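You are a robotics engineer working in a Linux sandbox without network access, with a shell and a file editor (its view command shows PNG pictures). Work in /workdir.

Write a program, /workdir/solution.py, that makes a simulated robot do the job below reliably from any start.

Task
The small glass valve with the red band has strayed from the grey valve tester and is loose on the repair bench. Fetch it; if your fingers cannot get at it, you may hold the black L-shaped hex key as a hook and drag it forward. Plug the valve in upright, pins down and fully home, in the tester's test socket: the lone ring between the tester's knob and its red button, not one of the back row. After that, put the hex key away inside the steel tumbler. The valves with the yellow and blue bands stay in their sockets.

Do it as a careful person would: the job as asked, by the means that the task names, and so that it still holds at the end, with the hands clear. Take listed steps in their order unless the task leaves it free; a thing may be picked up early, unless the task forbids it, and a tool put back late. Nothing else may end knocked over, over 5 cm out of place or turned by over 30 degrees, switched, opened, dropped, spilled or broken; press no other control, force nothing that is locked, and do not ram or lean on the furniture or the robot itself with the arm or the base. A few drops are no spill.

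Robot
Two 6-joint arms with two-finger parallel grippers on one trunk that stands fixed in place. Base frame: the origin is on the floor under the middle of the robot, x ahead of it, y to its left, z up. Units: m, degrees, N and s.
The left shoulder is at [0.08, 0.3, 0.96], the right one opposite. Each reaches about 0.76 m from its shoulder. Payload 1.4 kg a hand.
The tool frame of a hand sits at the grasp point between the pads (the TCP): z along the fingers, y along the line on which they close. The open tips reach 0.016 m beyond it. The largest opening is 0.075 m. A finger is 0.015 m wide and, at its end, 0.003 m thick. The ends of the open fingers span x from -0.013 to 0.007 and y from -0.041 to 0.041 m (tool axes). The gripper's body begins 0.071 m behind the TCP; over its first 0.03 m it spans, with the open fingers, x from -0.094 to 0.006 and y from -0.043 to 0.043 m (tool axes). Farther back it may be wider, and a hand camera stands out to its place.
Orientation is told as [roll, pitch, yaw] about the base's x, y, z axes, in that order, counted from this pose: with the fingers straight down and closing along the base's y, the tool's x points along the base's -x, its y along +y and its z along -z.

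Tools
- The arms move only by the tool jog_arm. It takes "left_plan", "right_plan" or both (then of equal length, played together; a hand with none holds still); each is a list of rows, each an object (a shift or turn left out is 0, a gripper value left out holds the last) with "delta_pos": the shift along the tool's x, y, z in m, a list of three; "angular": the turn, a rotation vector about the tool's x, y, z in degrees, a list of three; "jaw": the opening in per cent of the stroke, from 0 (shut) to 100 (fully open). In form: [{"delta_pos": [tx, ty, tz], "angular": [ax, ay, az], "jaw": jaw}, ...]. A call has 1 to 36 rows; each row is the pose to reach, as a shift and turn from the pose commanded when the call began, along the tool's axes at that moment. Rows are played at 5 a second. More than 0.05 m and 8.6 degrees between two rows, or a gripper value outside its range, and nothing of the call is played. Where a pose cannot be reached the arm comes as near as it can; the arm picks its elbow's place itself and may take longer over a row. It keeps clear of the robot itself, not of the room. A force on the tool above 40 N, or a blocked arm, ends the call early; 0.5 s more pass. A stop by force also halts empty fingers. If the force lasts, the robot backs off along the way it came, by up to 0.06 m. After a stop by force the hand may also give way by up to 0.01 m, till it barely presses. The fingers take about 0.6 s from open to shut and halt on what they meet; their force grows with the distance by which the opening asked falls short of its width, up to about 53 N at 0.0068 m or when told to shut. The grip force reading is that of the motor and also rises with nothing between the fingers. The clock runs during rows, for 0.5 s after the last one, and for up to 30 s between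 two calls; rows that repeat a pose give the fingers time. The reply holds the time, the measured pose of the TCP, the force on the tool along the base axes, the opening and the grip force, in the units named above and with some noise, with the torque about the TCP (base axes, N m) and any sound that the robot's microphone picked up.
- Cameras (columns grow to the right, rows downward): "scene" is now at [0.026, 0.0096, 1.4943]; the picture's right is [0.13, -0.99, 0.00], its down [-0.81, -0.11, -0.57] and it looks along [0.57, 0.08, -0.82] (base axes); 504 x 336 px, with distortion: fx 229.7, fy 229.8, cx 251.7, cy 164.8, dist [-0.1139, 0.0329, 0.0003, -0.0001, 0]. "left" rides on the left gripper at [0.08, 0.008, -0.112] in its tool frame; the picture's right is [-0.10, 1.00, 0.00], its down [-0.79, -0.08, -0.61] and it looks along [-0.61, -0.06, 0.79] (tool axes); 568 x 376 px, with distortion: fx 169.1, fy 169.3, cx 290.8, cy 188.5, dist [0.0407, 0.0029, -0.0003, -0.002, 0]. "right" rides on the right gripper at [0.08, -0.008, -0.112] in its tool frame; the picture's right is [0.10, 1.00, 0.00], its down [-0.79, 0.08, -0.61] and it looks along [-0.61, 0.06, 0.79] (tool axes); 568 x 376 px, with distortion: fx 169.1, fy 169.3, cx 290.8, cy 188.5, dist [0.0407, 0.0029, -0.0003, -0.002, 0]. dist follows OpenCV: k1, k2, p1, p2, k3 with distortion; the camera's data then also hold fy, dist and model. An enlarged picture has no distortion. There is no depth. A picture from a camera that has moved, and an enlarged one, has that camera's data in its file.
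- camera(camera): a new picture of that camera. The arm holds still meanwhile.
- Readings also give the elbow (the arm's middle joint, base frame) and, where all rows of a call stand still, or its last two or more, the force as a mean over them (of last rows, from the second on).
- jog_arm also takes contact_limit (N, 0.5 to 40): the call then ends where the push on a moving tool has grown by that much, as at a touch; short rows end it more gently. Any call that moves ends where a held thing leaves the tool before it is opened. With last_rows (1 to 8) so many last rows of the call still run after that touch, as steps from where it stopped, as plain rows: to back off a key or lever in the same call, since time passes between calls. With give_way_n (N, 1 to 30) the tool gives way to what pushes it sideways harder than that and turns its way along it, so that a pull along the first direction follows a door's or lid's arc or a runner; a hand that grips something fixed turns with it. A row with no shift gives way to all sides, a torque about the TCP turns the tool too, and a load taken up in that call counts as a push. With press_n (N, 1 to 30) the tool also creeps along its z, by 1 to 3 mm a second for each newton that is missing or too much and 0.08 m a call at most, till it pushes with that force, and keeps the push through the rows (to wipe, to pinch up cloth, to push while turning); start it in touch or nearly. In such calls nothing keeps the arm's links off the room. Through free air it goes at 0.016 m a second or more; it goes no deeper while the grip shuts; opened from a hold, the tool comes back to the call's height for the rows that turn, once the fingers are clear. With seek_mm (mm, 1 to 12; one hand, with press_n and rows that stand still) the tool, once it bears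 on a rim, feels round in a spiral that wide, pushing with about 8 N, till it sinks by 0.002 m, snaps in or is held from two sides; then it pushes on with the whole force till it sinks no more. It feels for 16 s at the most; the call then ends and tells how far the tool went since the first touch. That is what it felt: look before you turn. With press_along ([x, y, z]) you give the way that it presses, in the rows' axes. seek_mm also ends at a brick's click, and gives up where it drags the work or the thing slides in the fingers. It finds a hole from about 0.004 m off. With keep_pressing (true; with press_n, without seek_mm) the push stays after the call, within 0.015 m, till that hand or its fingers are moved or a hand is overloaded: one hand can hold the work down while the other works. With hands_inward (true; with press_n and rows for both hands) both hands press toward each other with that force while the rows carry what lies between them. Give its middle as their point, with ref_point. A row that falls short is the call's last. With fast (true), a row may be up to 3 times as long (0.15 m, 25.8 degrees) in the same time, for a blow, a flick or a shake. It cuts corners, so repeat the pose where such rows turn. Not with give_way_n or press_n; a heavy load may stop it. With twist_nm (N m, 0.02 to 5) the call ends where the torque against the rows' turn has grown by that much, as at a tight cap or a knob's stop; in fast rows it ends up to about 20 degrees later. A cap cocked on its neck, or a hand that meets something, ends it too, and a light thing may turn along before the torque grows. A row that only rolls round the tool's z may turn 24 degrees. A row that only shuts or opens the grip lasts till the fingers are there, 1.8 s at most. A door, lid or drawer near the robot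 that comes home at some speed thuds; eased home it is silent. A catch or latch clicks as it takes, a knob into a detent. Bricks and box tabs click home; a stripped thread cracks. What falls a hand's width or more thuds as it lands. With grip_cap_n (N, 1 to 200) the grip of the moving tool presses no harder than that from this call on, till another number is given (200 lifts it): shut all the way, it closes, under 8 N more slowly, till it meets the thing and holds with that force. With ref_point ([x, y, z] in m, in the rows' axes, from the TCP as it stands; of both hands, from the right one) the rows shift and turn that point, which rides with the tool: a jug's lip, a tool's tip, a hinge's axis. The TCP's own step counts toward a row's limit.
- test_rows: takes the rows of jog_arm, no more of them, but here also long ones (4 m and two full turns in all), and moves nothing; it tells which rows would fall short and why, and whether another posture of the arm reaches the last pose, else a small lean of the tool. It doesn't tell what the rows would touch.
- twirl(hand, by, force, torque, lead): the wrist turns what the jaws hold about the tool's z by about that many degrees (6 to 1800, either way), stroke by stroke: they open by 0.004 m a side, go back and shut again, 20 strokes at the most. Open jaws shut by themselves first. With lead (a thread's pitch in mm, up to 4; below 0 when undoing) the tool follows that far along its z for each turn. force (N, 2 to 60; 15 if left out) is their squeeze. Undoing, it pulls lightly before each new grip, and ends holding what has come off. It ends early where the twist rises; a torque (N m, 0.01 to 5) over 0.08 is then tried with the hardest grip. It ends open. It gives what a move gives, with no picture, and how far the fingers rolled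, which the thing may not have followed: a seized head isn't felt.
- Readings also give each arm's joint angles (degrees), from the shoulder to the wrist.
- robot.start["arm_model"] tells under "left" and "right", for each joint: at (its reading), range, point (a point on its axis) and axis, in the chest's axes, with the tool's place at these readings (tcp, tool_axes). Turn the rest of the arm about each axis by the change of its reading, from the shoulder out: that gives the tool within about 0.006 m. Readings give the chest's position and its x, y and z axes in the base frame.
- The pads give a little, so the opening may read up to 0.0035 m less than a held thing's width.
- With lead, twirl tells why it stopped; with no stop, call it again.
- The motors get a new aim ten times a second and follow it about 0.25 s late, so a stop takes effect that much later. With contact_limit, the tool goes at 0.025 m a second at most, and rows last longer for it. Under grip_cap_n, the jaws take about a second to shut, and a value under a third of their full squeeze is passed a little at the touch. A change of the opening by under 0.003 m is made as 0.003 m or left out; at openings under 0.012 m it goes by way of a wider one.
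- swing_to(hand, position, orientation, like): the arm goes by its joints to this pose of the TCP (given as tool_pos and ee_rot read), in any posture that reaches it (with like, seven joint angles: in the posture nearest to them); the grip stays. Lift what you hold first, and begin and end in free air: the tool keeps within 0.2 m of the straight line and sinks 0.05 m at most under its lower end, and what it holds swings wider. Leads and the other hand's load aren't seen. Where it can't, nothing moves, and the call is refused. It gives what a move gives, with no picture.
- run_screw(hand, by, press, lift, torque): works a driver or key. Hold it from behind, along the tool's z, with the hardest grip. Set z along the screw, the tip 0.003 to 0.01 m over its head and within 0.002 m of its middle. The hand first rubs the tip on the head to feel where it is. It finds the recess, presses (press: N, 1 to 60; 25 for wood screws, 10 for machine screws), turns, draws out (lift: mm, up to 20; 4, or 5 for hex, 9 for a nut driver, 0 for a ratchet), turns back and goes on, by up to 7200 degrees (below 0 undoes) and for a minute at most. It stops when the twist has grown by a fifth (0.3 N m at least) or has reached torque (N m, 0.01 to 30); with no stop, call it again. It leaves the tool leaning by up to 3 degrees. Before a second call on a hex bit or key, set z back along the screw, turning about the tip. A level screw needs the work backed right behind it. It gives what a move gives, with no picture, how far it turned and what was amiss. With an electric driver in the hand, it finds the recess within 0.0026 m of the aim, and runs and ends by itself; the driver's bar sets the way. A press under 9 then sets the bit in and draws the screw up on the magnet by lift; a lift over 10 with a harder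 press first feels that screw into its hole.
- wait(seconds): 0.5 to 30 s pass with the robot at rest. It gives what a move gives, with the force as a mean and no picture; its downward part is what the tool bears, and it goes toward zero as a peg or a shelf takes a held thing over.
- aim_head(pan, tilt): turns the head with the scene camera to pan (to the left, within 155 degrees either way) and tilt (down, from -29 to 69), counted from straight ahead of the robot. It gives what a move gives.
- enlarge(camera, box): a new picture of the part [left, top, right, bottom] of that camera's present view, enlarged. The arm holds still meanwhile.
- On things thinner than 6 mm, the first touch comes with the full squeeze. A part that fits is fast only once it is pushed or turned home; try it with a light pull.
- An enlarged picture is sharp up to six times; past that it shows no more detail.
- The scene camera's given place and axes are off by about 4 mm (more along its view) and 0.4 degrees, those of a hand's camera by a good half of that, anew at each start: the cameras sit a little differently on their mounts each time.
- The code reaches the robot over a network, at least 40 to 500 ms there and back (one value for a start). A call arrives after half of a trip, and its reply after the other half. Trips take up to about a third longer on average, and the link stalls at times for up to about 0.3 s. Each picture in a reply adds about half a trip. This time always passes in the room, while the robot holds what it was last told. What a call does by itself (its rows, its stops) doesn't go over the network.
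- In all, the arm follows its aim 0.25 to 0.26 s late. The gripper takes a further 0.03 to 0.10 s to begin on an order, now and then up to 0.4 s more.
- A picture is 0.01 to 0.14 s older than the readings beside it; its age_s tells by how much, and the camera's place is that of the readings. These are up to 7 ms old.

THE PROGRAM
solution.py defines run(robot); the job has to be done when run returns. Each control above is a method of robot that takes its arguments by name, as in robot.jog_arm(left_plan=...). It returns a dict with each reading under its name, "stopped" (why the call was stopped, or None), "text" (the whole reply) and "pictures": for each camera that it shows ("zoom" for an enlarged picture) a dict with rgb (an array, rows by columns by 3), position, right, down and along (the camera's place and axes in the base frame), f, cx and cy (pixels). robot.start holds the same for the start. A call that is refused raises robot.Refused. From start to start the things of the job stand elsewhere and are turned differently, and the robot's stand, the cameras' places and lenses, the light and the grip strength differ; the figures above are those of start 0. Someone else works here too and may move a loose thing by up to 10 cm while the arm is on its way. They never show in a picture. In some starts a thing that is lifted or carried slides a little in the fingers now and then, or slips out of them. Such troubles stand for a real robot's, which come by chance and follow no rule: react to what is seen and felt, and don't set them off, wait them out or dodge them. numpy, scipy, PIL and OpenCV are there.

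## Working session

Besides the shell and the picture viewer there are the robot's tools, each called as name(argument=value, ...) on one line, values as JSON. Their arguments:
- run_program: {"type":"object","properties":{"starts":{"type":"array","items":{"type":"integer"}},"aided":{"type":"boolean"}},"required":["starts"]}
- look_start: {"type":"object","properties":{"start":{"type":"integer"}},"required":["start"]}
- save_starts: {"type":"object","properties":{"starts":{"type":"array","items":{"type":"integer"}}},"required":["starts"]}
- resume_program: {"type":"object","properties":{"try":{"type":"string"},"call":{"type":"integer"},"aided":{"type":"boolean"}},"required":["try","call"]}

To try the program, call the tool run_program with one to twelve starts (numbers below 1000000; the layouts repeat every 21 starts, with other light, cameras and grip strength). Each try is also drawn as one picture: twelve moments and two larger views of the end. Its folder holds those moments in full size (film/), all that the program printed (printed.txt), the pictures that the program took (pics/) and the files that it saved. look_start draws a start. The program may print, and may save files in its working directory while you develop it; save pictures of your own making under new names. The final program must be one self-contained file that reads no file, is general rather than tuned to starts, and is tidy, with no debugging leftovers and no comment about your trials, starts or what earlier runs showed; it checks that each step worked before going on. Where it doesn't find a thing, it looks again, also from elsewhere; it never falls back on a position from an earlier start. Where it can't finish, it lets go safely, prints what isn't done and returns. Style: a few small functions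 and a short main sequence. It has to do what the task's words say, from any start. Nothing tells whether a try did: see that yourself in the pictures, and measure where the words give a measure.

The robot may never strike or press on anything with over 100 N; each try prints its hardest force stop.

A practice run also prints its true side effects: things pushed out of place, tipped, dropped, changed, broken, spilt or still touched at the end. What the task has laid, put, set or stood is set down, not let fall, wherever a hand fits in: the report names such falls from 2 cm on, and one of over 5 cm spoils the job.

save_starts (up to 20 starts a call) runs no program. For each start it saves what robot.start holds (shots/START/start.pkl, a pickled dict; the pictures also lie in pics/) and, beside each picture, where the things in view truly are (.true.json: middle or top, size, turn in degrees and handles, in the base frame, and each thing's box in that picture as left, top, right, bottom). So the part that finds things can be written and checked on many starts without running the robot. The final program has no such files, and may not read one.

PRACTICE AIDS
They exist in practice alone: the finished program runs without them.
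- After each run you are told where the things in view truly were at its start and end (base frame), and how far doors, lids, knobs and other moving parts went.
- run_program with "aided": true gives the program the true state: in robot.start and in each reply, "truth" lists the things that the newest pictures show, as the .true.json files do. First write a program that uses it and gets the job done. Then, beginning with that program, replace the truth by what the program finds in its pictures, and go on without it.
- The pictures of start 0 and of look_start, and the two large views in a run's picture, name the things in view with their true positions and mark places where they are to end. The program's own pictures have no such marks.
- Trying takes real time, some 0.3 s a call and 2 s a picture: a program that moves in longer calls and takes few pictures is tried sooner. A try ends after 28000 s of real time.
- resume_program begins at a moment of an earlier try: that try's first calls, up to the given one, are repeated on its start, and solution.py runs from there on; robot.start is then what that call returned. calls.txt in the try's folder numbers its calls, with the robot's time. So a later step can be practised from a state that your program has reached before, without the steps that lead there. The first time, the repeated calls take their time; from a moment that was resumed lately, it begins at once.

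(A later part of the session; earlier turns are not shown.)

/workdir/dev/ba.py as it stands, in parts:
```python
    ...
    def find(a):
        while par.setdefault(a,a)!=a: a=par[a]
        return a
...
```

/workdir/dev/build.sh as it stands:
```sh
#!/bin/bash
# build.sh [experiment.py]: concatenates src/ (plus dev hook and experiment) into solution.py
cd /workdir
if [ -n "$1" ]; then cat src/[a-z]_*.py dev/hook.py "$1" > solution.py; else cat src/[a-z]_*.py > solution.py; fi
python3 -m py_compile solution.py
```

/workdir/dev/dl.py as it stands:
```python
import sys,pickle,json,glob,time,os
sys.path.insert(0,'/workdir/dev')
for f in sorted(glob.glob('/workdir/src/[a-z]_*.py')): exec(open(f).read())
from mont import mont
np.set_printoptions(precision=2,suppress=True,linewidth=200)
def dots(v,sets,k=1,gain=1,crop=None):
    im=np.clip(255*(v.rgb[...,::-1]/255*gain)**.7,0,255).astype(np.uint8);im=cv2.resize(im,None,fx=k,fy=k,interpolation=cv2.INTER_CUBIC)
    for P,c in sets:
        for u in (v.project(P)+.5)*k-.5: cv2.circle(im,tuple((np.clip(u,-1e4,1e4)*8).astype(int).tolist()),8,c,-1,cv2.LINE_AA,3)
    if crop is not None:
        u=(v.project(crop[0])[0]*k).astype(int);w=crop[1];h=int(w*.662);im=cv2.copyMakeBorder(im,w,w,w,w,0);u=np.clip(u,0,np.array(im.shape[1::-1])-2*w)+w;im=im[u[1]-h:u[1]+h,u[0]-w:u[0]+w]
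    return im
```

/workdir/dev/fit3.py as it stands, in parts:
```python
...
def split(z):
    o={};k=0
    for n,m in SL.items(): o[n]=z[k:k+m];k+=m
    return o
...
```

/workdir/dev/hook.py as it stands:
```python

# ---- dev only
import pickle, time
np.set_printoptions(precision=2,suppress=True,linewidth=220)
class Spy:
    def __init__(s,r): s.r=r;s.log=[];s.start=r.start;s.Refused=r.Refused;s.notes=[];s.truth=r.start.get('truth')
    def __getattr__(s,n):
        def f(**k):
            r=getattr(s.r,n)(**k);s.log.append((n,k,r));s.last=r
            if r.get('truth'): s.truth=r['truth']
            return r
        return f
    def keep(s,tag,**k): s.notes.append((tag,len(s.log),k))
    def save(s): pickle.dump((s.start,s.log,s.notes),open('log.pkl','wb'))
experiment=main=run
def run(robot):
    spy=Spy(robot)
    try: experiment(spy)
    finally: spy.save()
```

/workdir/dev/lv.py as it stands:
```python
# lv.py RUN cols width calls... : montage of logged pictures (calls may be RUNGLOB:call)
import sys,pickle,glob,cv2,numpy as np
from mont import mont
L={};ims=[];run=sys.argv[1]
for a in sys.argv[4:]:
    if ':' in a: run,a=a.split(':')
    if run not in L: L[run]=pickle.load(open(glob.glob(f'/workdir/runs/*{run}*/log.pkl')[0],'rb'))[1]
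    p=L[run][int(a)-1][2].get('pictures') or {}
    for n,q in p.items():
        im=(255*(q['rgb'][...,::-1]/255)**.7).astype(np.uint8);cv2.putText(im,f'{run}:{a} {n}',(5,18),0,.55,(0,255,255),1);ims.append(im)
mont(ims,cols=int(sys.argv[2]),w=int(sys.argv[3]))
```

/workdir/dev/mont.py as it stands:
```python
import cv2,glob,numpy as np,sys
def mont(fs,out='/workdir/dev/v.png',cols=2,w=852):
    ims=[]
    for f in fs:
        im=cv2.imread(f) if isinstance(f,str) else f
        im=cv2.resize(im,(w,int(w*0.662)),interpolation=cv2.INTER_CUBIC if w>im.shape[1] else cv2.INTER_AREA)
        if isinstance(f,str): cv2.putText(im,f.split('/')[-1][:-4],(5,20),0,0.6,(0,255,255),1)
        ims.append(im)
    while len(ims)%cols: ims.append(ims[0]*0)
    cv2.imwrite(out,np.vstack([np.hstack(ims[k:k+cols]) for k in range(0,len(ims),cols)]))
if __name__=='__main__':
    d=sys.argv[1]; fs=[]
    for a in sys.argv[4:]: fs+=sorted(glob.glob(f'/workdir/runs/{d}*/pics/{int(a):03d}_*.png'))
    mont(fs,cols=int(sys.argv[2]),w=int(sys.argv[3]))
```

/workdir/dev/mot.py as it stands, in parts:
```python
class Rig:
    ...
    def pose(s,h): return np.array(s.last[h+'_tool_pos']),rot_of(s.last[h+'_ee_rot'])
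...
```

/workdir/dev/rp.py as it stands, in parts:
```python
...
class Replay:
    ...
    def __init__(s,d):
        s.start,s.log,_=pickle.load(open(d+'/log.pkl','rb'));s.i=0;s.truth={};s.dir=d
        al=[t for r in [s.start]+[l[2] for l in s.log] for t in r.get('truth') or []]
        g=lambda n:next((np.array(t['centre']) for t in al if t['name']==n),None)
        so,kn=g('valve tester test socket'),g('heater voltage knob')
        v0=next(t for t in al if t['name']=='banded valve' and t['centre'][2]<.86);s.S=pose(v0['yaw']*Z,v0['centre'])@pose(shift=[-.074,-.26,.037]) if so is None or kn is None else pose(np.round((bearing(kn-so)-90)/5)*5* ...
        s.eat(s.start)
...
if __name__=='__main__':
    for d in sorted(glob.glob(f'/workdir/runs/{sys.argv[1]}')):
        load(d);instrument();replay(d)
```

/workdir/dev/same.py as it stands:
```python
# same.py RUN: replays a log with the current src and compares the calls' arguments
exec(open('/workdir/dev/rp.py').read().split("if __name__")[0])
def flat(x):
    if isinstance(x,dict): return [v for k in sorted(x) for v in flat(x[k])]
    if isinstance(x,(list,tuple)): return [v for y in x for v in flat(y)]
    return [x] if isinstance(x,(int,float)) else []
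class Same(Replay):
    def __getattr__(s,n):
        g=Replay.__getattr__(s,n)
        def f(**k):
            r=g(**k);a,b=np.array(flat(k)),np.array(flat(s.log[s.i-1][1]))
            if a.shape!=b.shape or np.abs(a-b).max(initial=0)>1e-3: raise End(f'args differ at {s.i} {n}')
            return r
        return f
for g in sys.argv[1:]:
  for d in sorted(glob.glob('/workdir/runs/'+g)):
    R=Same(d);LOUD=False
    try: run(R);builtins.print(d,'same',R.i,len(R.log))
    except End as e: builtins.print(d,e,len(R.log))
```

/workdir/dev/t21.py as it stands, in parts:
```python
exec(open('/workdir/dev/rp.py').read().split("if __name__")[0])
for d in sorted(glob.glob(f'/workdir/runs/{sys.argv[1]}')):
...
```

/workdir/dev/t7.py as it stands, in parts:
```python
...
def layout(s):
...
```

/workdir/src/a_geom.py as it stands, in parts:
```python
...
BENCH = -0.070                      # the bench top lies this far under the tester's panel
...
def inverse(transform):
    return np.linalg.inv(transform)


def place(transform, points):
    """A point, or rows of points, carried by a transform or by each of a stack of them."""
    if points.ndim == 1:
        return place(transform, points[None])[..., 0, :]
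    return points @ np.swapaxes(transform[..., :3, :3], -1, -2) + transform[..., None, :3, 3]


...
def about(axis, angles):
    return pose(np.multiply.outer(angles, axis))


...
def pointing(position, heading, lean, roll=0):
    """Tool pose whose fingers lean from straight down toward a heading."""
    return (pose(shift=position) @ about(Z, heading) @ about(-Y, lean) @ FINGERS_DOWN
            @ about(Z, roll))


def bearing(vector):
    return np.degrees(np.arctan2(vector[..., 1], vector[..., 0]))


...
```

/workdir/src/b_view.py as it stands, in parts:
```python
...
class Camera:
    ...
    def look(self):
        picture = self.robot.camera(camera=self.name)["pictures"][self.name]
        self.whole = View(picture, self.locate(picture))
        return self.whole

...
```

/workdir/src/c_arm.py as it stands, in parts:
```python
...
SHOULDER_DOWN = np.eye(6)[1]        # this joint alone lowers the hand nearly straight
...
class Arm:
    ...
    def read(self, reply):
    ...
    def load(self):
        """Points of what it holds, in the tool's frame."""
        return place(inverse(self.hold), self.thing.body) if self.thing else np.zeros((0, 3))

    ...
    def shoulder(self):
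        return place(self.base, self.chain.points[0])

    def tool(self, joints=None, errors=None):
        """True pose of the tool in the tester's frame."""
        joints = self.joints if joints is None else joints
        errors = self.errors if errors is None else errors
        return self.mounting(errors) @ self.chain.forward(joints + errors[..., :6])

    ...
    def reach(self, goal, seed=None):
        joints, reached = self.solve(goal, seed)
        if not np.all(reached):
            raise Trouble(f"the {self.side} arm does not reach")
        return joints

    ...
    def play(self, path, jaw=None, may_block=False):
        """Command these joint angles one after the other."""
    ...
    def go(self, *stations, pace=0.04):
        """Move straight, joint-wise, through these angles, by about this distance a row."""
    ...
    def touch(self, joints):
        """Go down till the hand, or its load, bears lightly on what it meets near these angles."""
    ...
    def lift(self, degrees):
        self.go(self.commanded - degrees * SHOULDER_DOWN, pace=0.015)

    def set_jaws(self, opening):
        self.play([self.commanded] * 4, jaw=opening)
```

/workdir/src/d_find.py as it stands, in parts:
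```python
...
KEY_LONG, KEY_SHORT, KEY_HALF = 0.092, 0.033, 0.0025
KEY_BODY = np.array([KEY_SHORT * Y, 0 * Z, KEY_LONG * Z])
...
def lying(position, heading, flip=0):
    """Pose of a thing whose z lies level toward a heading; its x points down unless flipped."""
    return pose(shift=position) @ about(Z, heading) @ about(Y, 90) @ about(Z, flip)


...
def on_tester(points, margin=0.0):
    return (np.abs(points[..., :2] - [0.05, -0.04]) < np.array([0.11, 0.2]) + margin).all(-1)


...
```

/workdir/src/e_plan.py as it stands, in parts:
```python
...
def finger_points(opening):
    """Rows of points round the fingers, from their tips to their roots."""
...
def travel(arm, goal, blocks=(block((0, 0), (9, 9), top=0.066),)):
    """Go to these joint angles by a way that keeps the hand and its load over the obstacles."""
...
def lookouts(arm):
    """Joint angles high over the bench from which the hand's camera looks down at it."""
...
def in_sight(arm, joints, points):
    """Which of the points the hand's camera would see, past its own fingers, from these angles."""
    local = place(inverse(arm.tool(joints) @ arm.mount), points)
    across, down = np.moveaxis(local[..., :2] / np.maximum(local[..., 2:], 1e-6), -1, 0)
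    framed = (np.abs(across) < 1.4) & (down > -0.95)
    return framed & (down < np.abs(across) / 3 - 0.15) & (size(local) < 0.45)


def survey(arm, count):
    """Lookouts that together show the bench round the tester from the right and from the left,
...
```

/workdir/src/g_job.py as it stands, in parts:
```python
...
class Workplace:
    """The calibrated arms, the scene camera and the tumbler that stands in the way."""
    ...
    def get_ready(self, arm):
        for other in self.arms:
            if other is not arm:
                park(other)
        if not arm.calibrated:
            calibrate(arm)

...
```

```bash
cd /workdir && cp -r src dev/src031 && for s in 123 121; do python3 dev/rp.py "032_start$s" > runs/032_start$s/rp.txt 2>&1 & done; wait; for s in 123 121; do sed -n '1p;/plan key/,$p' runs/032_start$s/rp.txt | grep -v -E "^[0-9]+ (tum|body|cal|key) " | cut -c1-110 | head -48; done
```

```text
== 032_start123 167 calls
71 plan key left hold 16 None
75 confirm key [-50.5 225.2 -67.5]
80 touch [-0.1 -0.5  0.5] tips 0.5
81 grip 4.3 [-52.  225.  -67.6]
82   moved key [-43 231 -68] yaw-85 tilt0
82 ! stopped in row 5 (left hand): the held thing left  None
A try went wrong: the left arm stopped: stopped in row 5 (left hand): the held thing left the tool; the comman
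93 plan key left hold 130 [-126.5  104. ]
97 confirm key [-48.  234.  -67.5]
102 touch [-0.4 -0.3 -0.5] tips -0.6
103   moved key [-49 230 -67] yaw-89 tilt1
103 grip 4.3 [-49.8 233.9 -67.6]
104   moved key [-38 234 -68] yaw-87 tilt0
104 ! stopped in row 5 (left hand): the held thing left  None
A try went wrong: the left arm stopped: stopped in row 5 (left hand): the held thing left the tool; the comman
115 plan key left hold 76 [-126.5  204. ]
119 confirm key [-39.3 232.6 -67.5]
124 touch [-0.  -0.5  0.1] tips 0.1
125 grip 4.7 [-41.6 232.6 -67.7]
126   moved key [-33 234 -41] yaw-92 tilt4
126 grip 4.7 [-33.9 232.8 -39.7]
127   moved key [-103  249  -41] yaw-90 tilt4
128   moved key [-108  250  -60] yaw-90 tilt2
129   moved key [-110  249  -67] yaw-90 tilt1
130 touch [-0.9 -0.4 -0.5] tips -0.6
136 plan key left hold 22 None
140 confirm key [-111.5  246.7  -67.5]
145 touch [0.2 0.3 1.7] tips 1.7
146 grip 4.3 [-111.4  246.7  -67.5]
147   moved key [-103  251  -47] yaw-96 tilt3
147 grip 4.3 [-105.   250.1  -45.9]
148   moved key [-100 -239  136] yaw-49 tilt100
149   moved key [ -98 -241  124] yaw-48 tilt99
149 grip 4.3 [ -95.2 -244.2  126. ]
153   moved key [ -99 -241   -6] yaw145 tilt88
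156 grip 4.3 [ -95.3 -242.9   -5.4]
157   moved key [ -91 -253  -23] yaw127 tilt66
== 032_start121 144 calls
72 plan key left hold 106 [-126.5  204. ]
76 confirm key [-78.8 336.1 -67.5]
78   moved key [-57 265 -68] yaw-121 tilt0
81 touch [ 1.3 -0.8  4.5] tips 4.4
A try went wrong: the key is not in the fingers.
92 plan key left hold 58 [-126.5  204. ]
97 confirm key [-59.3 260.6 -67.5]
102 touch [-0.  -0.4 -0.1] tips -0.2
103 grip 4.7 [-61.  261.8 -67.7]
104   moved key [-52 264 -40] yaw-123 tilt3
104 grip 4.7 [-53.3 259.6 -39.6]
105   moved key [-102  251  -37] yaw-90 tilt4
106   moved key [-109  250  -59] yaw-90 tilt2
107   moved key [-112  252  -67] yaw-90 tilt1
108 touch [-0.8 -0.1 -0. ] tips -0.4
114 plan key left hold 16 None
118 confirm key [-110.5  252.   -67.5]
123 touch [0.5 0.  0.3] tips 0.3
124 grip 4.4 [-112.6  252.1  -67.7]
125   moved key [-102  253  -41] yaw-91 tilt4
125 grip 4.4 [-104.   253.8  -41. ]
126   moved key [-89 -54 127] yaw-18 tilt90
127   moved key [-88 -55 118] yaw97 tilt89
127 grip 4.4 [-86.6 -56.  118. ]
131   moved key [-91 -54  -4] yaw141 tilt78
132   moved key [-91 -54  -8] yaw141 tilt78
134 grip 4.4 [-88.3 -53.7  -7.9]
135   moved key [-88 -59 -21] yaw128 tilt72
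```

```bash
cd /workdir && cat > dev/t29.py <<'E'
# key grasp table: t29.py RUNGLOB...
import sys,subprocess,re,glob,os,numpy as np
from concurrent.futures import ThreadPoolExecutor
P=[('tip',s) for s in(0,10,20,30)]+[('%s/%d'%(a,h),s) for a in('20','46','72') for h in(0,180) for s in(-40,-20,0)]+[('short/%d'%h,s) for h in(90,270) for s in(-40,-20,0)]
def one(d):
    c=d+'/rp.txt'
    if not os.path.exists(c):
        if not os.path.exists(d+'/log.pkl'): return []
        open(c,'w').write(subprocess.run(['python3','/workdir/dev/rp.py',d.split('/')[-1]],capture_output=True,text=True).stdout)
    o=[];cur=None
    for l in open(c).read().splitlines():
        if 'plan key' in l: h=int(l.split()[5]);cur=[*P[h//6],(h%3-1)*12,d.split('/')[-1].replace('_start','/'),l.split()[3][0]];st=0
        elif cur and ' touch ' in l and st==0: cur.append(l.split()[-1]);o.append(cur);st=1
        elif cur and ' grip ' in l and st==1: cur.append(l.split()[2]);st=2
        elif cur and st and 'held thing left' in l and '!' in l: cur.append('SLIP');st=0;cur=None
    return o
R=sum(ThreadPoolExecutor(2).map(one,sorted(sum((glob.glob('/workdir/runs/'+g) for g in sys.argv[1:]),[]))),[])
import itertools
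for k,g in itertools.groupby(sorted(R,key=lambda r:(r[0],r[1],r[2])),lambda r:tuple(r[:3])): print(k,' | '.join(' '.join(r[3:]) for r in g))
E
timeout 570 python3 dev/t29.py '028_*' '031_*' '032_*'
```

```text
('20/0', -20, 0) 028/22 l 2.8 4.7
('20/180', -20, 0) 028/38 l 3.9 4.7
('20/180', 0, 0) 032/121 l -0.2 4.7
('46/0', 0, 0) 032/123 l 0.1 4.7
('46/180', -20, 0) 031/122 l 2.4 4.6
('72/0', -20, 0) 032/121 l 4.4
('72/180', -20, 0) 028/34 l 2.5 4.2
('72/180', 0, 0) 032/123 l -0.6 4.3 SLIP
('short/270', -20, 0) 028/31 l 0.6 4.1
('tip', 0, 0) 032/107 l -0.5 4.3
('tip', 10, 0) 028/22 l -0.1 4.4 | 028/31 l -1.1 4.0 | 028/34 l -1.1 3.8 | 028/35 l 0.7 4.3 | 028/38 l -1.1 4.5 | 028/39 l -0.9 4.2
('tip', 20, 0) 031/111 l 3.4 4.3 | 031/119 l 1.0 4.2 | 031/122 l -0.2 4.3 | 031/124 l 1.1 4.3 | 031/125 l -0.6 4.4 | 032/107 l 0.3 4.2 | 032/116 l 2.9 4.3 | 032/121 l 0.3 4.4 | 032/123 l 0.5 4.3 SLIP
('tip', 30, 0) 031/109 l -1.9 4.3 | 032/123 l 1.7 4.3
```

```bash
cd /workdir && python3 dev/lv.py 032_start123 2 640 75 97 119 140; python3 - <<'E'
import pickle
s,log,_=pickle.load(open('/workdir/runs/032_start123/log.pkl','rb'))
for i in (80,81,82,103,104,125,126):
    r=log[i-1][2];print(i,r['t'],r['left_gripper_width'],r['left_grip_force'],r['left_ft_force'],len(log[i-1][1]['left_plan']),[(t['centre'],t['yaw'],t['tilt'],t['size']) for t in r['truth'] if t['name']=='hex key'])
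print([t for t in s['truth'] if t['name']=='hex key'])
E
```

```text
80 153.9 0.0205 0.1 [-0.7, -0.2, 4.2] 2 [([0.574, 0.285, 0.822], -85.0, 0, [0.095, 0.036, 0.005])]
81 155.7 0.0043 59.0 [-3.4, -2.3, 3.8] 4 [([0.575, 0.285, 0.823], -86.0, 0, [0.095, 0.036, 0.005])]
82 158.0 0.0 45.1 [-1.0, -1.6, 0.3] 5 [([0.583, 0.291, 0.822], -85.0, 0, [0.095, 0.036, 0.005])]
103 200.4 0.0043 58.4 [-2.7, -0.3, 3.4] 4 [([0.577, 0.29, 0.823], -89.0, 1, [0.095, 0.036, 0.005])]
104 202.9 0.0 45.5 [-0.5, -0.1, 0.1] 5 [([0.588, 0.294, 0.822], -87.0, 0, [0.095, 0.036, 0.005])]
125 244.8 0.0047 59.3 [-1.2, -1.0, 4.3] 4 [([0.585, 0.293, 0.823], -92.0, 0, [0.095, 0.036, 0.005])]
126 246.6 0.0047 58.9 [0.3, 0.4, -2.1] 5 [([0.593, 0.294, 0.849], -92.0, 4, [0.095, 0.036, 0.005])]
[{'name': 'hex key', 'centre': [0.574, 0.285, 0.822], 'size': [0.095, 0.036, 0.005], 'yaw': -85.0, 'tilt': 0, 'foot_top_z': [0.82, 0.825], 'handles': [[0.558, 0.293, 0.822]]}]
```

View /workdir/dev/v.png

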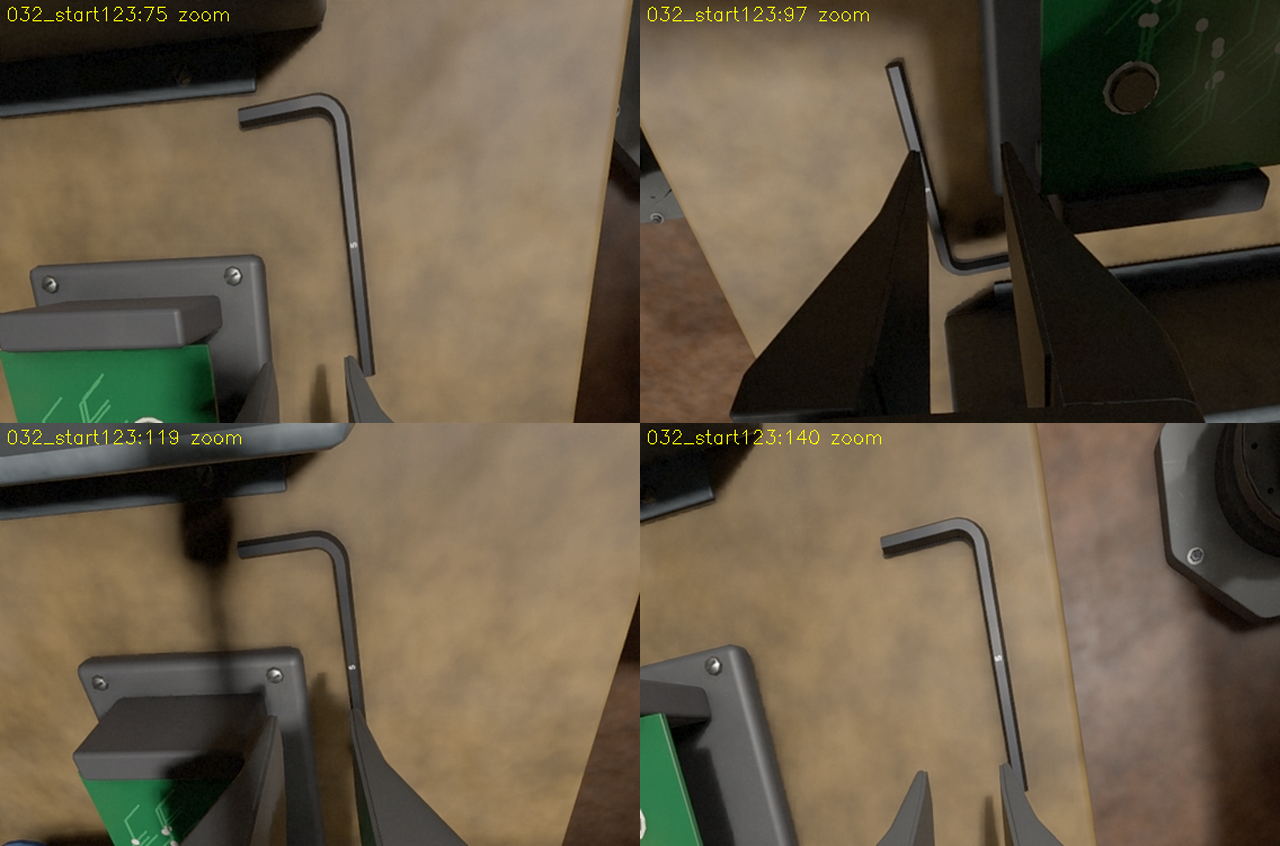

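```bash
cd /workdir && cat > dev/e30.py <<'E'
# practice only: repeated key grasps
def make_hold(along,slant,flip,heading=0,tilt=0):
    hand=about(X,tilt)@pointing([0,0,0],0,-slant);c=place(hand,finger_points(0)[0,[0,2]]);low=c[np.argmin(c[:,2])]
    return inverse(lying([0,0,0],0))@pose(heading*Z,[along,0,0])@about(X,flip)@pose(shift=-KEY_HALF*Z-low)@hand
def truth(robot,name): return next((t for t in robot.truth if t['name']==name),None)
def setup(robot):
    global S,OFF,FLIP
    work=Workplace(robot);arm=work.arms[0]
    al=[t for r in [robot.start]+[l[2] for l in robot.log] for t in r.get('truth') or []]
    v0=next(t for t in al if t['name']=='banded valve' and t['centre'][2]<.86);S=pose(v0['yaw']*Z,v0['centre'])@pose(shift=[-.074,-.26,.037])
    at=work.find('key',spot_key);FLIP=0 if at[2,0]<0 else 180;OFF=180*round((bearing(at[:3,2])-truth(robot,'hex key')['yaw']+v0['yaw'])/180)-v0['yaw']
    work.get_ready(arm);return work,arm,at
def key_now(robot):
    t=truth(robot,'hex key');c=place(inverse(S),np.array(t['centre']));h=c[2]-BENCH;c[2]=BENCH+KEY_HALF
    return lying(c,t['yaw']+OFF,FLIP)@pose(shift=[0,-.0155,-.045]),h*1e3,t['tilt']
def trials():
    rng=np.random.default_rng(int(1000*SPY.start['pictures']['scene']['f']))
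    V=[(a,s,d) for a in(10,22,34) for s in(-25,10,25) for d in(0,1,2)]
    return [V[i] for i in rng.permutation(len(V))]
def experiment(robot):
    global SPY
    SPY=robot;work,arm,at=setup(robot);goal=lying([-.115,.25,BENCH+KEY_HALF],90,FLIP)@pose(shift=[0,-.0155,-.045]);out=[]
    first=True
    for a,s,d in [(46,0,0)]+trials():
        try:
            at=key_now(robot)[0];hold=make_hold(KEY_LONG-a/1e3,s,FLIP);tool=at@hold;q=arm.reach(tool);arm.set_jaws(.021)
            if first: travel(arm,q-5*SHOULDER_DOWN);arm.look();first=False
            arm.go(q-5*SHOULDER_DOWN);arm.touch(q);z0=arm.tool()[2,3]
            if d:
                arm.play([arm.commanded-1.0*SHOULDER_DOWN]*2)
                for _ in range(25):
                    if arm.tool()[2,3]-z0>d*.0008-.0003: break
                    arm.play([arm.commanded-.12*SHOULDER_DOWN])
            arm.set_jaws(0);dz=(arm.tool()[2,3]-z0)*1e3;w=arm.opening*1e3;res='ok'
            try: arm.lift(6);arm.play([arm.commanded]*8)
            except Trouble: res='SLIP'
            k,h,tl=key_now(robot)
            if arm.opening<.002: res='SLIP'
            out.append((a,s,round(dz,1),'w%.1f/%.1f'%(w,arm.opening*1e3),'h%.0f t%s'%(h,tl),res))
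            if res=='ok':
                q=arm.reach(goal@hold);arm.go(q-4*SHOULDER_DOWN);arm.touch(q);arm.set_jaws(.021);arm.lift(6)
        except Trouble as e: out.append((a,s,d,str(e)[:40]));arm.lift(4)
    for o in sorted(out,key=lambda o:o[:3]): print(*o)
    robot.log=robot.log[:1]
E
dev/build.sh dev/e30.py
```

```text
(no output)
```

run_program(starts=[0,20], aided=true)

```text
start 0: the program ran to its end; ended at 933 s after 552 calls; force stops 0; side effects: none; picture: runs/033_start0/film.png
truly, at the start (base frame, m): banded valve middle [0.7, 0.32, 0.853], turned 0.0 degrees; valve tester test socket middle [0.626, 0.06, 0.892], turned -90.0 degrees; hex key middle [0.509, 0.281, 0.822], turned 118.0 degrees; steel tumbler middle [0.524, -0.029, 0.864], turned 42.0 degrees; pickup winder crank middle [0.548, -0.37, 0.895], turned to 0.0 degrees (shut 0.0, open 360.0); heater voltage knob middle [0.626, 0.155, 0.899], turned to 0.0 degrees (shut 0.0, open 120.0); valve tester power switch middle [0.626, -0.14, 0.896], turned to -7.0 degrees (shut -7.0, open 7.0); shorts test button middle [0.621, -0.085, 0.894], slid to -0.0 (shut 0.0, open 0.003); pickup bobbin middle [0.716, -0.34, 0.895], turned to 0.0 degrees (shut 0.0, open 360.0); crimping lever middle [0.599, -0.55, 1.007], turned to -50.0 degrees (shut -50.0, open 3.0); emission test button middle [0.621, -0.03, 0.894], slid to -0.0 (shut 0.0, open 0.003); small parts drawer middle [0.636, 0.5, 0.716], slid to 0.0 (shut 0.0, open 0.3); banded valve middle [0.741, 0.13, 0.918], turned -90.0 degrees; solder reel middle [0.766, 0.42, 0.834], turned 0.0 degrees; waxing sponge middle [0.536, -0.67, 0.836]; banded valve middle [0.741, 0.08, 0.918], turned -90.0 degrees
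truly, at the end (base frame, m): banded valve middle [0.7, 0.32, 0.853], turned 0.0 degrees; valve tester test socket middle [0.626, 0.06, 0.892], turned -90.0 degrees; hex key middle [0.516, 0.309, 0.822], turned -91.0 degrees; steel tumbler middle [0.524, -0.029, 0.864], turned 42.0 degrees; heater voltage knob middle [0.626, 0.155, 0.899], turned to 0.0 degrees (shut 0.0, open 120.0); small parts drawer middle [0.636, 0.5, 0.716], slid to 0.0 (shut 0.0, open 0.3); solder reel middle [0.766, 0.42, 0.834], turned 0.0 degrees; banded valve middle [0.741, 0.13, 0.918], turned -90.0 degrees; banded valve middle [0.741, 0.08, 0.918], turned -90.0 degrees; crimping lever middle [0.599, -0.55, 1.007], turned to -50.0 degrees (shut -50.0, open 3.0); extractor power switch middle [0.868, 0.295, 0.861], turned to -7.0 degrees (shut -7.0, open 7.0); string drawer middle [0.636, 0.0, 0.716], slid to 0.0 (shut 0.0, open 0.3); pickup winder crank middle [0.548, -0.37, 0.895], turned to 0.0 degrees (shut 0.0, open 360.0); waxing sponge middle [0.536, -0.67, 0.836]; fume extractor middle [0.906, 0.34, 0.917], turned -90.0 degrees; extractor fan middle [0.914, 0.34, 0.935], turned to -0.0 degrees (shut 0.0, open 360.0)
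truly, parts that move: pickup winder crank turns from 0 (shut) to 360 (open) degrees: 0 at the start, 0 to 0 on the way, 0 at the end; heater voltage knob turns from 0 (shut) to 120 (open) degrees: 0 at the start, 0 to 0 on the way, 0 at the end; valve tester power switch turns from -7 (shut) to 7 (open) degrees: -7 at the start, -7 to -7 on the way, -7 at the end; shorts test button slides from 0 (shut) to 3 (open) mm: -0 at the start, -0 to -0 on the way, -0 at the end; pickup bobbin turns from 0 (shut) to 360 (open) degrees: 0 at the start, 0 to 0 on the way, 0 at the end; crimping lever turns from -50 (shut) to 3 (open) degrees: -50 at the start, -50 to -50 on the way, -50 at the end; emission test button slides from 0 (shut) to 3 (open) mm: -0 at the start, -0 to -0 on the way, -0 at the end; small parts drawer slides from 0 (shut) to 300 (open) mm: 0 at the start, 0 to 0 on the way, 0 at the end
10 -25 -0.2 w4.4/4.4 h12 t3 ok
10 -25 0.7 w4.4/4.4 h22 t4 ok
10 -25 1.1 w4.3/4.3 h26 t5 ok
10 10 0.1 w4.4/4.4 h19 t3 ok
10 10 1.2 w4.4/4.4 h29 t4 ok
10 10 1.4 w3.9/3.9 h33 t31 ok
10 25 -0.3 w4.3/4.3 h19 t3 ok
10 25 0.6 w4.3/4.3 h23 t5 ok
10 25 1.1 w4.3/4.3 h30 t6 ok
22 -25 -0.5 w4.5/4.5 h14 t3 ok
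22 -25 0.6 w4.5/4.5 h20 t4 ok
22 -25 1.1 w4.5/4.5 h32 t5 ok
22 10 0.4 w4.3/3.9 h22 t28 ok
22 10 1.1 w4.5/4.5 h32 t5 ok
22 10 1.1 w4.4/3.9 h30 t27 ok
22 25 0.0 w4.5/4.5 h18 t3 ok
22 25 0.4 w4.5/4.5 h24 t4 ok
22 25 1.2 w4.5/4.5 h29 t4 ok
34 -25 -0.3 w4.6/4.6 h14 t3 ok
34 -25 0.5 w4.6/4.6 h21 t4 ok
34 -25 1.2 w4.6/4.6 h27 t5 ok
34 10 0.6 w4.6/4.1 h31 t29 ok
34 10 0.6 w4.5/4.0 h23 t26 ok
34 10 3.5 w3.9/3.8 h33 t24 ok
34 25 -0.0 w4.5/4.5 h17 t4 ok
34 25 0.6 w4.5/4.5 h26 t4 ok
34 25 1.0 w4.5/4.5 h29 t5 ok
46 0 -0.3 w4.6/4.6 h17 t1 ok

start 20: the program ran to its end; ended at 896 s after 602 calls; force stops 0; side effects: none; picture: runs/033_start20/film.png
truly, at the start (base frame, m): banded valve middle [0.7, 0.32, 0.853], turned 0.0 degrees; valve tester test socket middle [0.626, 0.06, 0.892], turned -90.0 degrees; hex key middle [0.522, 0.169, 0.822], turned 42.0 degrees; steel tumbler middle [0.519, -0.123, 0.864], turned 114.0 degrees; pickup winder crank middle [0.548, -0.37, 0.895], turned to 0.0 degrees (shut 0.0, open 360.0); heater voltage knob middle [0.626, 0.155, 0.899], turned to 0.0 degrees (shut 0.0, open 120.0); valve tester power switch middle [0.626, -0.14, 0.896], turned to -7.0 degrees (shut -7.0, open 7.0); shorts test button middle [0.621, -0.085, 0.894], slid to -0.0 (shut 0.0, open 0.003); pickup bobbin middle [0.716, -0.34, 0.895], turned to 0.0 degrees (shut 0.0, open 360.0); crimping lever middle [0.599, -0.55, 1.007], turned to -50.0 degrees (shut -50.0, open 3.0); emission test button middle [0.621, -0.03, 0.894], slid to -0.0 (shut 0.0, open 0.003); small parts drawer middle [0.636, 0.5, 0.716], slid to 0.0 (shut 0.0, open 0.3); banded valve middle [0.741, 0.13, 0.918], turned -90.0 degrees; solder reel middle [0.766, 0.42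, 0.834], turned 0.0 degrees; waxing sponge middle [0.536, -0.67, 0.836]; banded valve middle [0.741, 0.08, 0.918], turned -90.0 degrees
truly, at the end (base frame, m): banded valve middle [0.7, 0.32, 0.853], turned 0.0 degrees; valve tester test socket middle [0.626, 0.06, 0.892], turned -90.0 degrees; hex key middle [0.517, 0.311, 0.822], turned -91.0 degrees; steel tumbler middle [0.519, -0.123, 0.864], turned 114.0 degrees; heater voltage knob middle [0.626, 0.155, 0.899], turned to 0.0 degrees (shut 0.0, open 120.0); small parts drawer middle [0.636, 0.5, 0.716], slid to 0.0 (shut 0.0, open 0.3); solder reel middle [0.766, 0.42, 0.834], turned 0.0 degrees; soldering iron middle [0.781, 0.53, 0.863], turned -90.0 degrees; soldering iron stand middle [0.756, 0.53, 0.846], turned -90.0 degrees; banded valve middle [0.741, 0.13, 0.918], turned -90.0 degrees; banded valve middle [0.741, 0.08, 0.918], turned -90.0 degrees; iron cord middle [0.667, 0.672, 0.826]; crimping lever middle [0.599, -0.55, 1.007], turned to -50.0 degrees (shut -50.0, open 3.0); emission test button middle [0.621, -0.03, 0.894], slid to -0.0 (shut 0.0, open 0.003); string drawer middle [0.636, 0.0, 0.716], slid to 0.0 (shut 0.0, open 0.3); waxing sponge middle [0.536, -0.67, 0.836]
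truly, parts that move: pickup winder crank turns from 0 (shut) to 360 (open) degrees: 0 at the start, 0 to 0 on the way, 0 at the end; heater voltage knob turns from 0 (shut) to 120 (open) degrees: 0 at the start, 0 to 0 on the way, 0 at the end; valve tester power switch turns from -7 (shut) to 7 (open) degrees: -7 at the start, -7 to -7 on the way, -7 at the end; shorts test button slides from 0 (shut) to 3 (open) mm: -0 at the start, -0 to -0 on the way, -0 at the end; pickup bobbin turns from 0 (shut) to 360 (open) degrees: 0 at the start, 0 to 0 on the way, 0 at the end; crimping lever turns from -50 (shut) to 3 (open) degrees: -50 at the start, -50 to -50 on the way, -50 at the end; emission test button slides from 0 (shut) to 3 (open) mm: -0 at the start, -0 to -0 on the way, -0 at the end; small parts drawer slides from 0 (shut) to 300 (open) mm: 0 at the start, 0 to 0 on the way, 0 at the end
10 -25 -0.3 w4.4/0.0 h2 t0 SLIP
10 -25 0.1 w4.4/4.4 h30 t5 ok
10 -25 1.4 w4.4/4.4 h40 t7 ok
10 10 -0.2 w4.4/4.4 h23 t4 ok
10 10 1.1 w4.0/4.0 h35 t31 ok
10 10 2.7 w4.0/4.0 h49 t36 ok
10 25 -0.4 w4.4/4.4 h21 t4 ok
10 25 0.3 w4.4/4.4 h29 t4 ok
10 25 2.0 w3.6/3.6 h39 t4 ok
22 -25 -0.2 w4.4/4.4 h21 t4 ok
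22 -25 0.0 w4.4/4.4 h31 t5 ok
22 -25 1.2 w4.4/4.4 h43 t5 ok
22 10 0.0 w4.4/0.0 h2 t0 SLIP
22 10 0.9 w4.4/4.4 h36 t4 ok
22 10 1 the left arm stopped: stopped in row 5 (
22 10 3.7 w4.0/4.0 h47 t28 ok
22 25 -0.0 w4.4/0.0 h2 t0 SLIP
22 25 0.5 w4.4/0.0 h2 t0 SLIP
22 25 1.8 w4.4/0.0 h2 t0 SLIP
34 -25 -0.3 w4.4/4.4 h20 t4 ok
34 -25 0.3 w4.4/4.4 h30 t5 ok
34 -25 1.5 w4.4/4.4 h44 t5 ok
34 10 0 the left arm stopped: stopped in row 2 (
34 10 0.6 w4.4/4.0 h25 t22 ok
34 10 1.1 w4.0/4.0 h29 t32 ok
34 10 1.9 w4.0/0.0 h2 t0 SLIP
34 25 -0.2 w4.4/4.4 h22 t4 ok
34 25 0.4 w4.4/4.4 h33 t5 ok
34 25 1.1 w4.4/4.4 h45 t6 ok
46 0 0 the left arm does not reach
```

```bash
cd /workdir; dev/build.sh; python3 - <<'E'
import cv2
im=cv2.imread('/workdir/runs/031_start107/film.png');print(im.shape)
cv2.imwrite('/workdir/dev/v.png',np.vstack([im[400:600],cv2.resize(im[600:,:640],None,fx=2,fy=2,interpolation=cv2.INTER_CUBIC)]) if (np:=__import__('numpy')) else 0)
E
```

```text
(1000, 1280, 3)
```

View /workdir/dev/v.png

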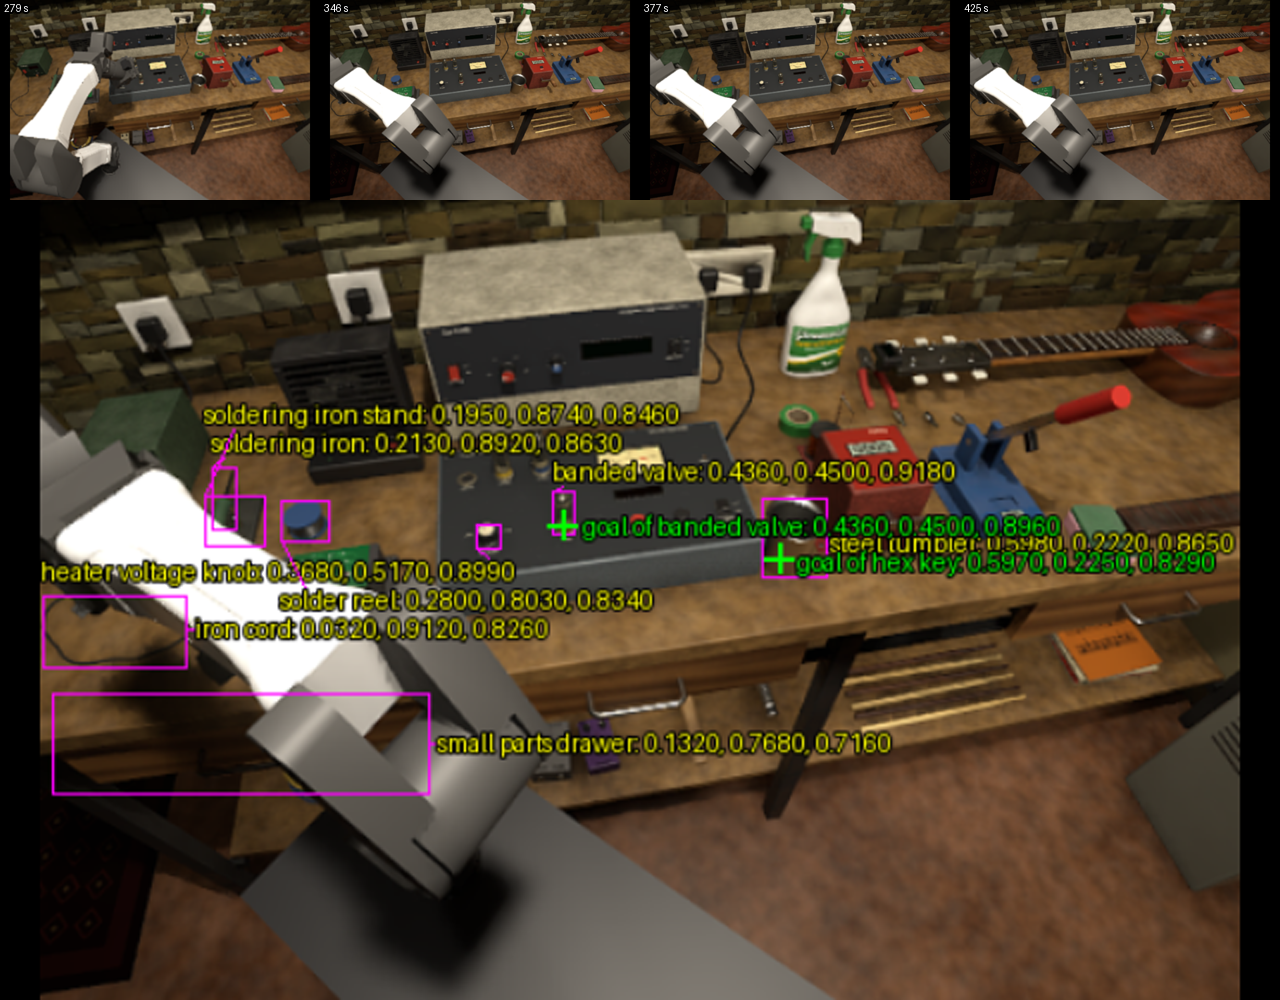

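```bash
cd /workdir && grep -n -E "key|^==" runs/032_start107/rp.txt | cut -c1-110 | head -24; grep -n -E "^ *(9[0-9]|1[0-9][0-9])[ :.]" runs/031_start107/calls.txt | awk '{print $1,$2,$3,$4,$5,$6}' | cut -c1-50 | sed -n '20,75p' | paste - - - 
```

```text
1:== 032_start107 154 calls
28:77 key 1.20 [-105.  222.  -68.] [-104  217  -68] yaw-71 tilt0
29:77 plan key left hold 16 None
30:79   moved key [-81 163 -68] yaw-71 tilt0
31:81   moved key [-75 150 -68] yaw-71 tilt0
32:81 confirm key None
33:92 key 1.20 [-76. 150. -68.] [-75 150 -68] yaw-71 tilt0
34:92 plan key left hold 4 [-126.5  104. ]
35:96 confirm key [-72.8 150.8 -67.5]
38:103   moved key [-67 151 -51] yaw-72 tilt4
40:104   moved key [-105  150  -55] yaw-45 tilt3
41:105   moved key [-108  148  -64] yaw-45 tilt1
43:112 key 0.65 [ 36. 293. -68.] [-110  147  -68] yaw-45 tilt0
44:113 key 0.61 [ 35. 292. -68.] [-110  147  -68] yaw-45 tilt0
45:124 key 1.20 [-110.  146.  -68.] [-110  147  -68] yaw-45 tilt0
46:124 plan key left hold 16 None
47:128 confirm key [-108.8  148.6  -67.5]
50:135   moved key [-101  151  -53] yaw-47 tilt4
52:136   moved key [ -47 -267  208] yaw-10 tilt101
53:137   moved key [ -35 -281   99] yaw-166 tilt89
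57:142   moved key [ -40 -279  -13] yaw175 tilt77
61:146   moved key [ -40 -289  -20] yaw158 tilt66
62:151 key 0.66 [202. 468. -68.] [ -42 -288  -21] yaw152 tilt67
109:109 178.2 s jog_arm  	110:110 182.2 s jog_arm  	111:111 183.6 s jog_arm  
112:112 184.6 s jog_arm  	113:113 186.2 s jog_arm  	114:114 187.4 s jog_arm  
115:115 189.8 s jog_arm  	116:116 190.6 s swing_to  	117:117 192.2 s jog_arm  
118:118 193.6 s jog_arm  	119:119 196.7 s jog_arm  	120:120 196.8 s camera  
121:121 196.9 s enlarge  	122:122 197.2 s enlarge  	123:123 197.4 s enlarge  
124:124 197.6 s camera  	125:125 197.7 s enlarge  	126:126 198.4 s enlarge  
127:127 198.8 s enlarge  	128:128 199.5 s enlarge  	129:129 203.6 s jog_arm  
130:130 203.7 s camera  	131:131 204.4 s enlarge  	132:132 210.1 s jog_arm  
133:133 210.2 s camera  	134:134 215.1 s jog_arm  	135:135 215.2 s camera  
136:136 221.5 s jog_arm  	137:137 221.6 s camera  	138:138 225.6 s jog_arm  
139:139 225.7 s camera  	140:140 229.6 s jog_arm  	141:141 229.8 s camera  
142:142 235.3 s jog_arm  	143:143 235.4 s camera  	144:144 240.9 s jog_arm  
145:145 241.0 s camera  	146:146 241.7 s enlarge  	147:147 246.4 s jog_arm  
148:148 246.5 s camera  	149:149 246.7 s enlarge  	150:150 246.9 s enlarge  
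151:151 247.1 s enlarge  	152:152 247.3 s camera  	153:153 247.4 s enlarge  
154:154 248.1 s enlarge  	155:155 248.5 s enlarge  	156:156 249.3 s enlarge  
157:157 253.3 s jog_arm  	158:158 253.4 s camera  	159:159 254.0 s enlarge  
160:160 259.6 s jog_arm  	161:161 259.6 s camera  	162:162 264.4 s jog_arm  
163:163 264.5 s camera  	164:164 265.1 s enlarge  	
```

```bash
cd /workdir && cat > dev/t30.py <<'E'
# hand-survey coverage of lying keys
exec(open('/workdir/dev/t7.py').read().split("if __name__")[0])
rng=np.random.default_rng(0)
for s in map(int,sys.argv[1:]):
    r,arms,T,S=layout(s);arms=[a for a in arms if len(lookouts(a))>50]
    V=[(a,q) for a in arms for q in survey(a,8)];print(s,[len(lookouts(a)) for a in arms],'shoulder',arms[0].shoulder())
    for x in(.15,.08,0,-.06,-.11,-.15):
        row=''
        for y in np.arange(.5,-.41,-.05):
            K=place(lying([x,y,BENCH],np.arange(0,360,45))@pose(shift=[0,-.0155,-.045]),KEY_BODY*1.15-.005)
            n=np.array([in_sight(a,q,K.reshape(-1,3)).reshape(-1,3).all(1) for a,q in V]).sum(0).min()
            row+=' %s'%('#' if on_tester(np.array([x,y])) else n or '.')
        print('%5.2f'%x,row)
E
python3 dev/t30.py 44 4 0
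```

```text
44 [1692] shoulder [-0.37  0.16  0.03]
 0.15  . . . 2 2 3 1 # # # # # # # # 1 . . .
 0.08  . . . 1 3 3 3 # # # # # # # # 3 1 1 .
 0.00  . . . . 2 3 3 # # # # # # # # 2 1 . .
-0.06  . . . . 1 1 2 2 2 2 2 3 3 1 2 1 1 . .
-0.11  . . . . . . 1 2 2 2 3 3 2 1 1 1 1 . .
-0.15  . . . . . . . 1 2 2 2 2 1 1 1 1 . . .
4 [1607] shoulder [-0.42  0.06  0.03]
 0.15  . 1 1 1 2 1 1 # # # # # # # # 1 2 1 .
 0.08  . . 1 2 3 2 3 # # # # # # # # 2 2 1 .
 0.00  . . 1 1 2 3 3 # # # # # # # # 2 2 1 1
-0.06  . . . . . 1 3 2 2 1 . 2 2 2 2 1 2 1 .
-0.11  . . . . . 1 1 2 2 1 1 2 2 2 1 1 2 1 .
-0.15  . . . . . . 1 1 1 . 1 1 1 2 1 1 1 1 .
0 [729, 411] shoulder [-0.57  0.24  0.03]
 0.15  . . . . 1 2 3 # # # # # # # # 2 . 1 1
 0.08  . . 1 1 2 2 3 # # # # # # # # 3 1 1 1
 0.00  . . 1 1 3 2 3 # # # # # # # # 3 1 1 1
-0.06  . . 1 1 2 2 2 3 3 4 4 4 5 4 3 3 1 . 1
-0.11  . . . 1 1 . 2 3 2 5 5 5 5 3 2 2 1 . .
-0.15  . . . . 1 . . 1 1 3 5 5 4 2 1 . . . .
```

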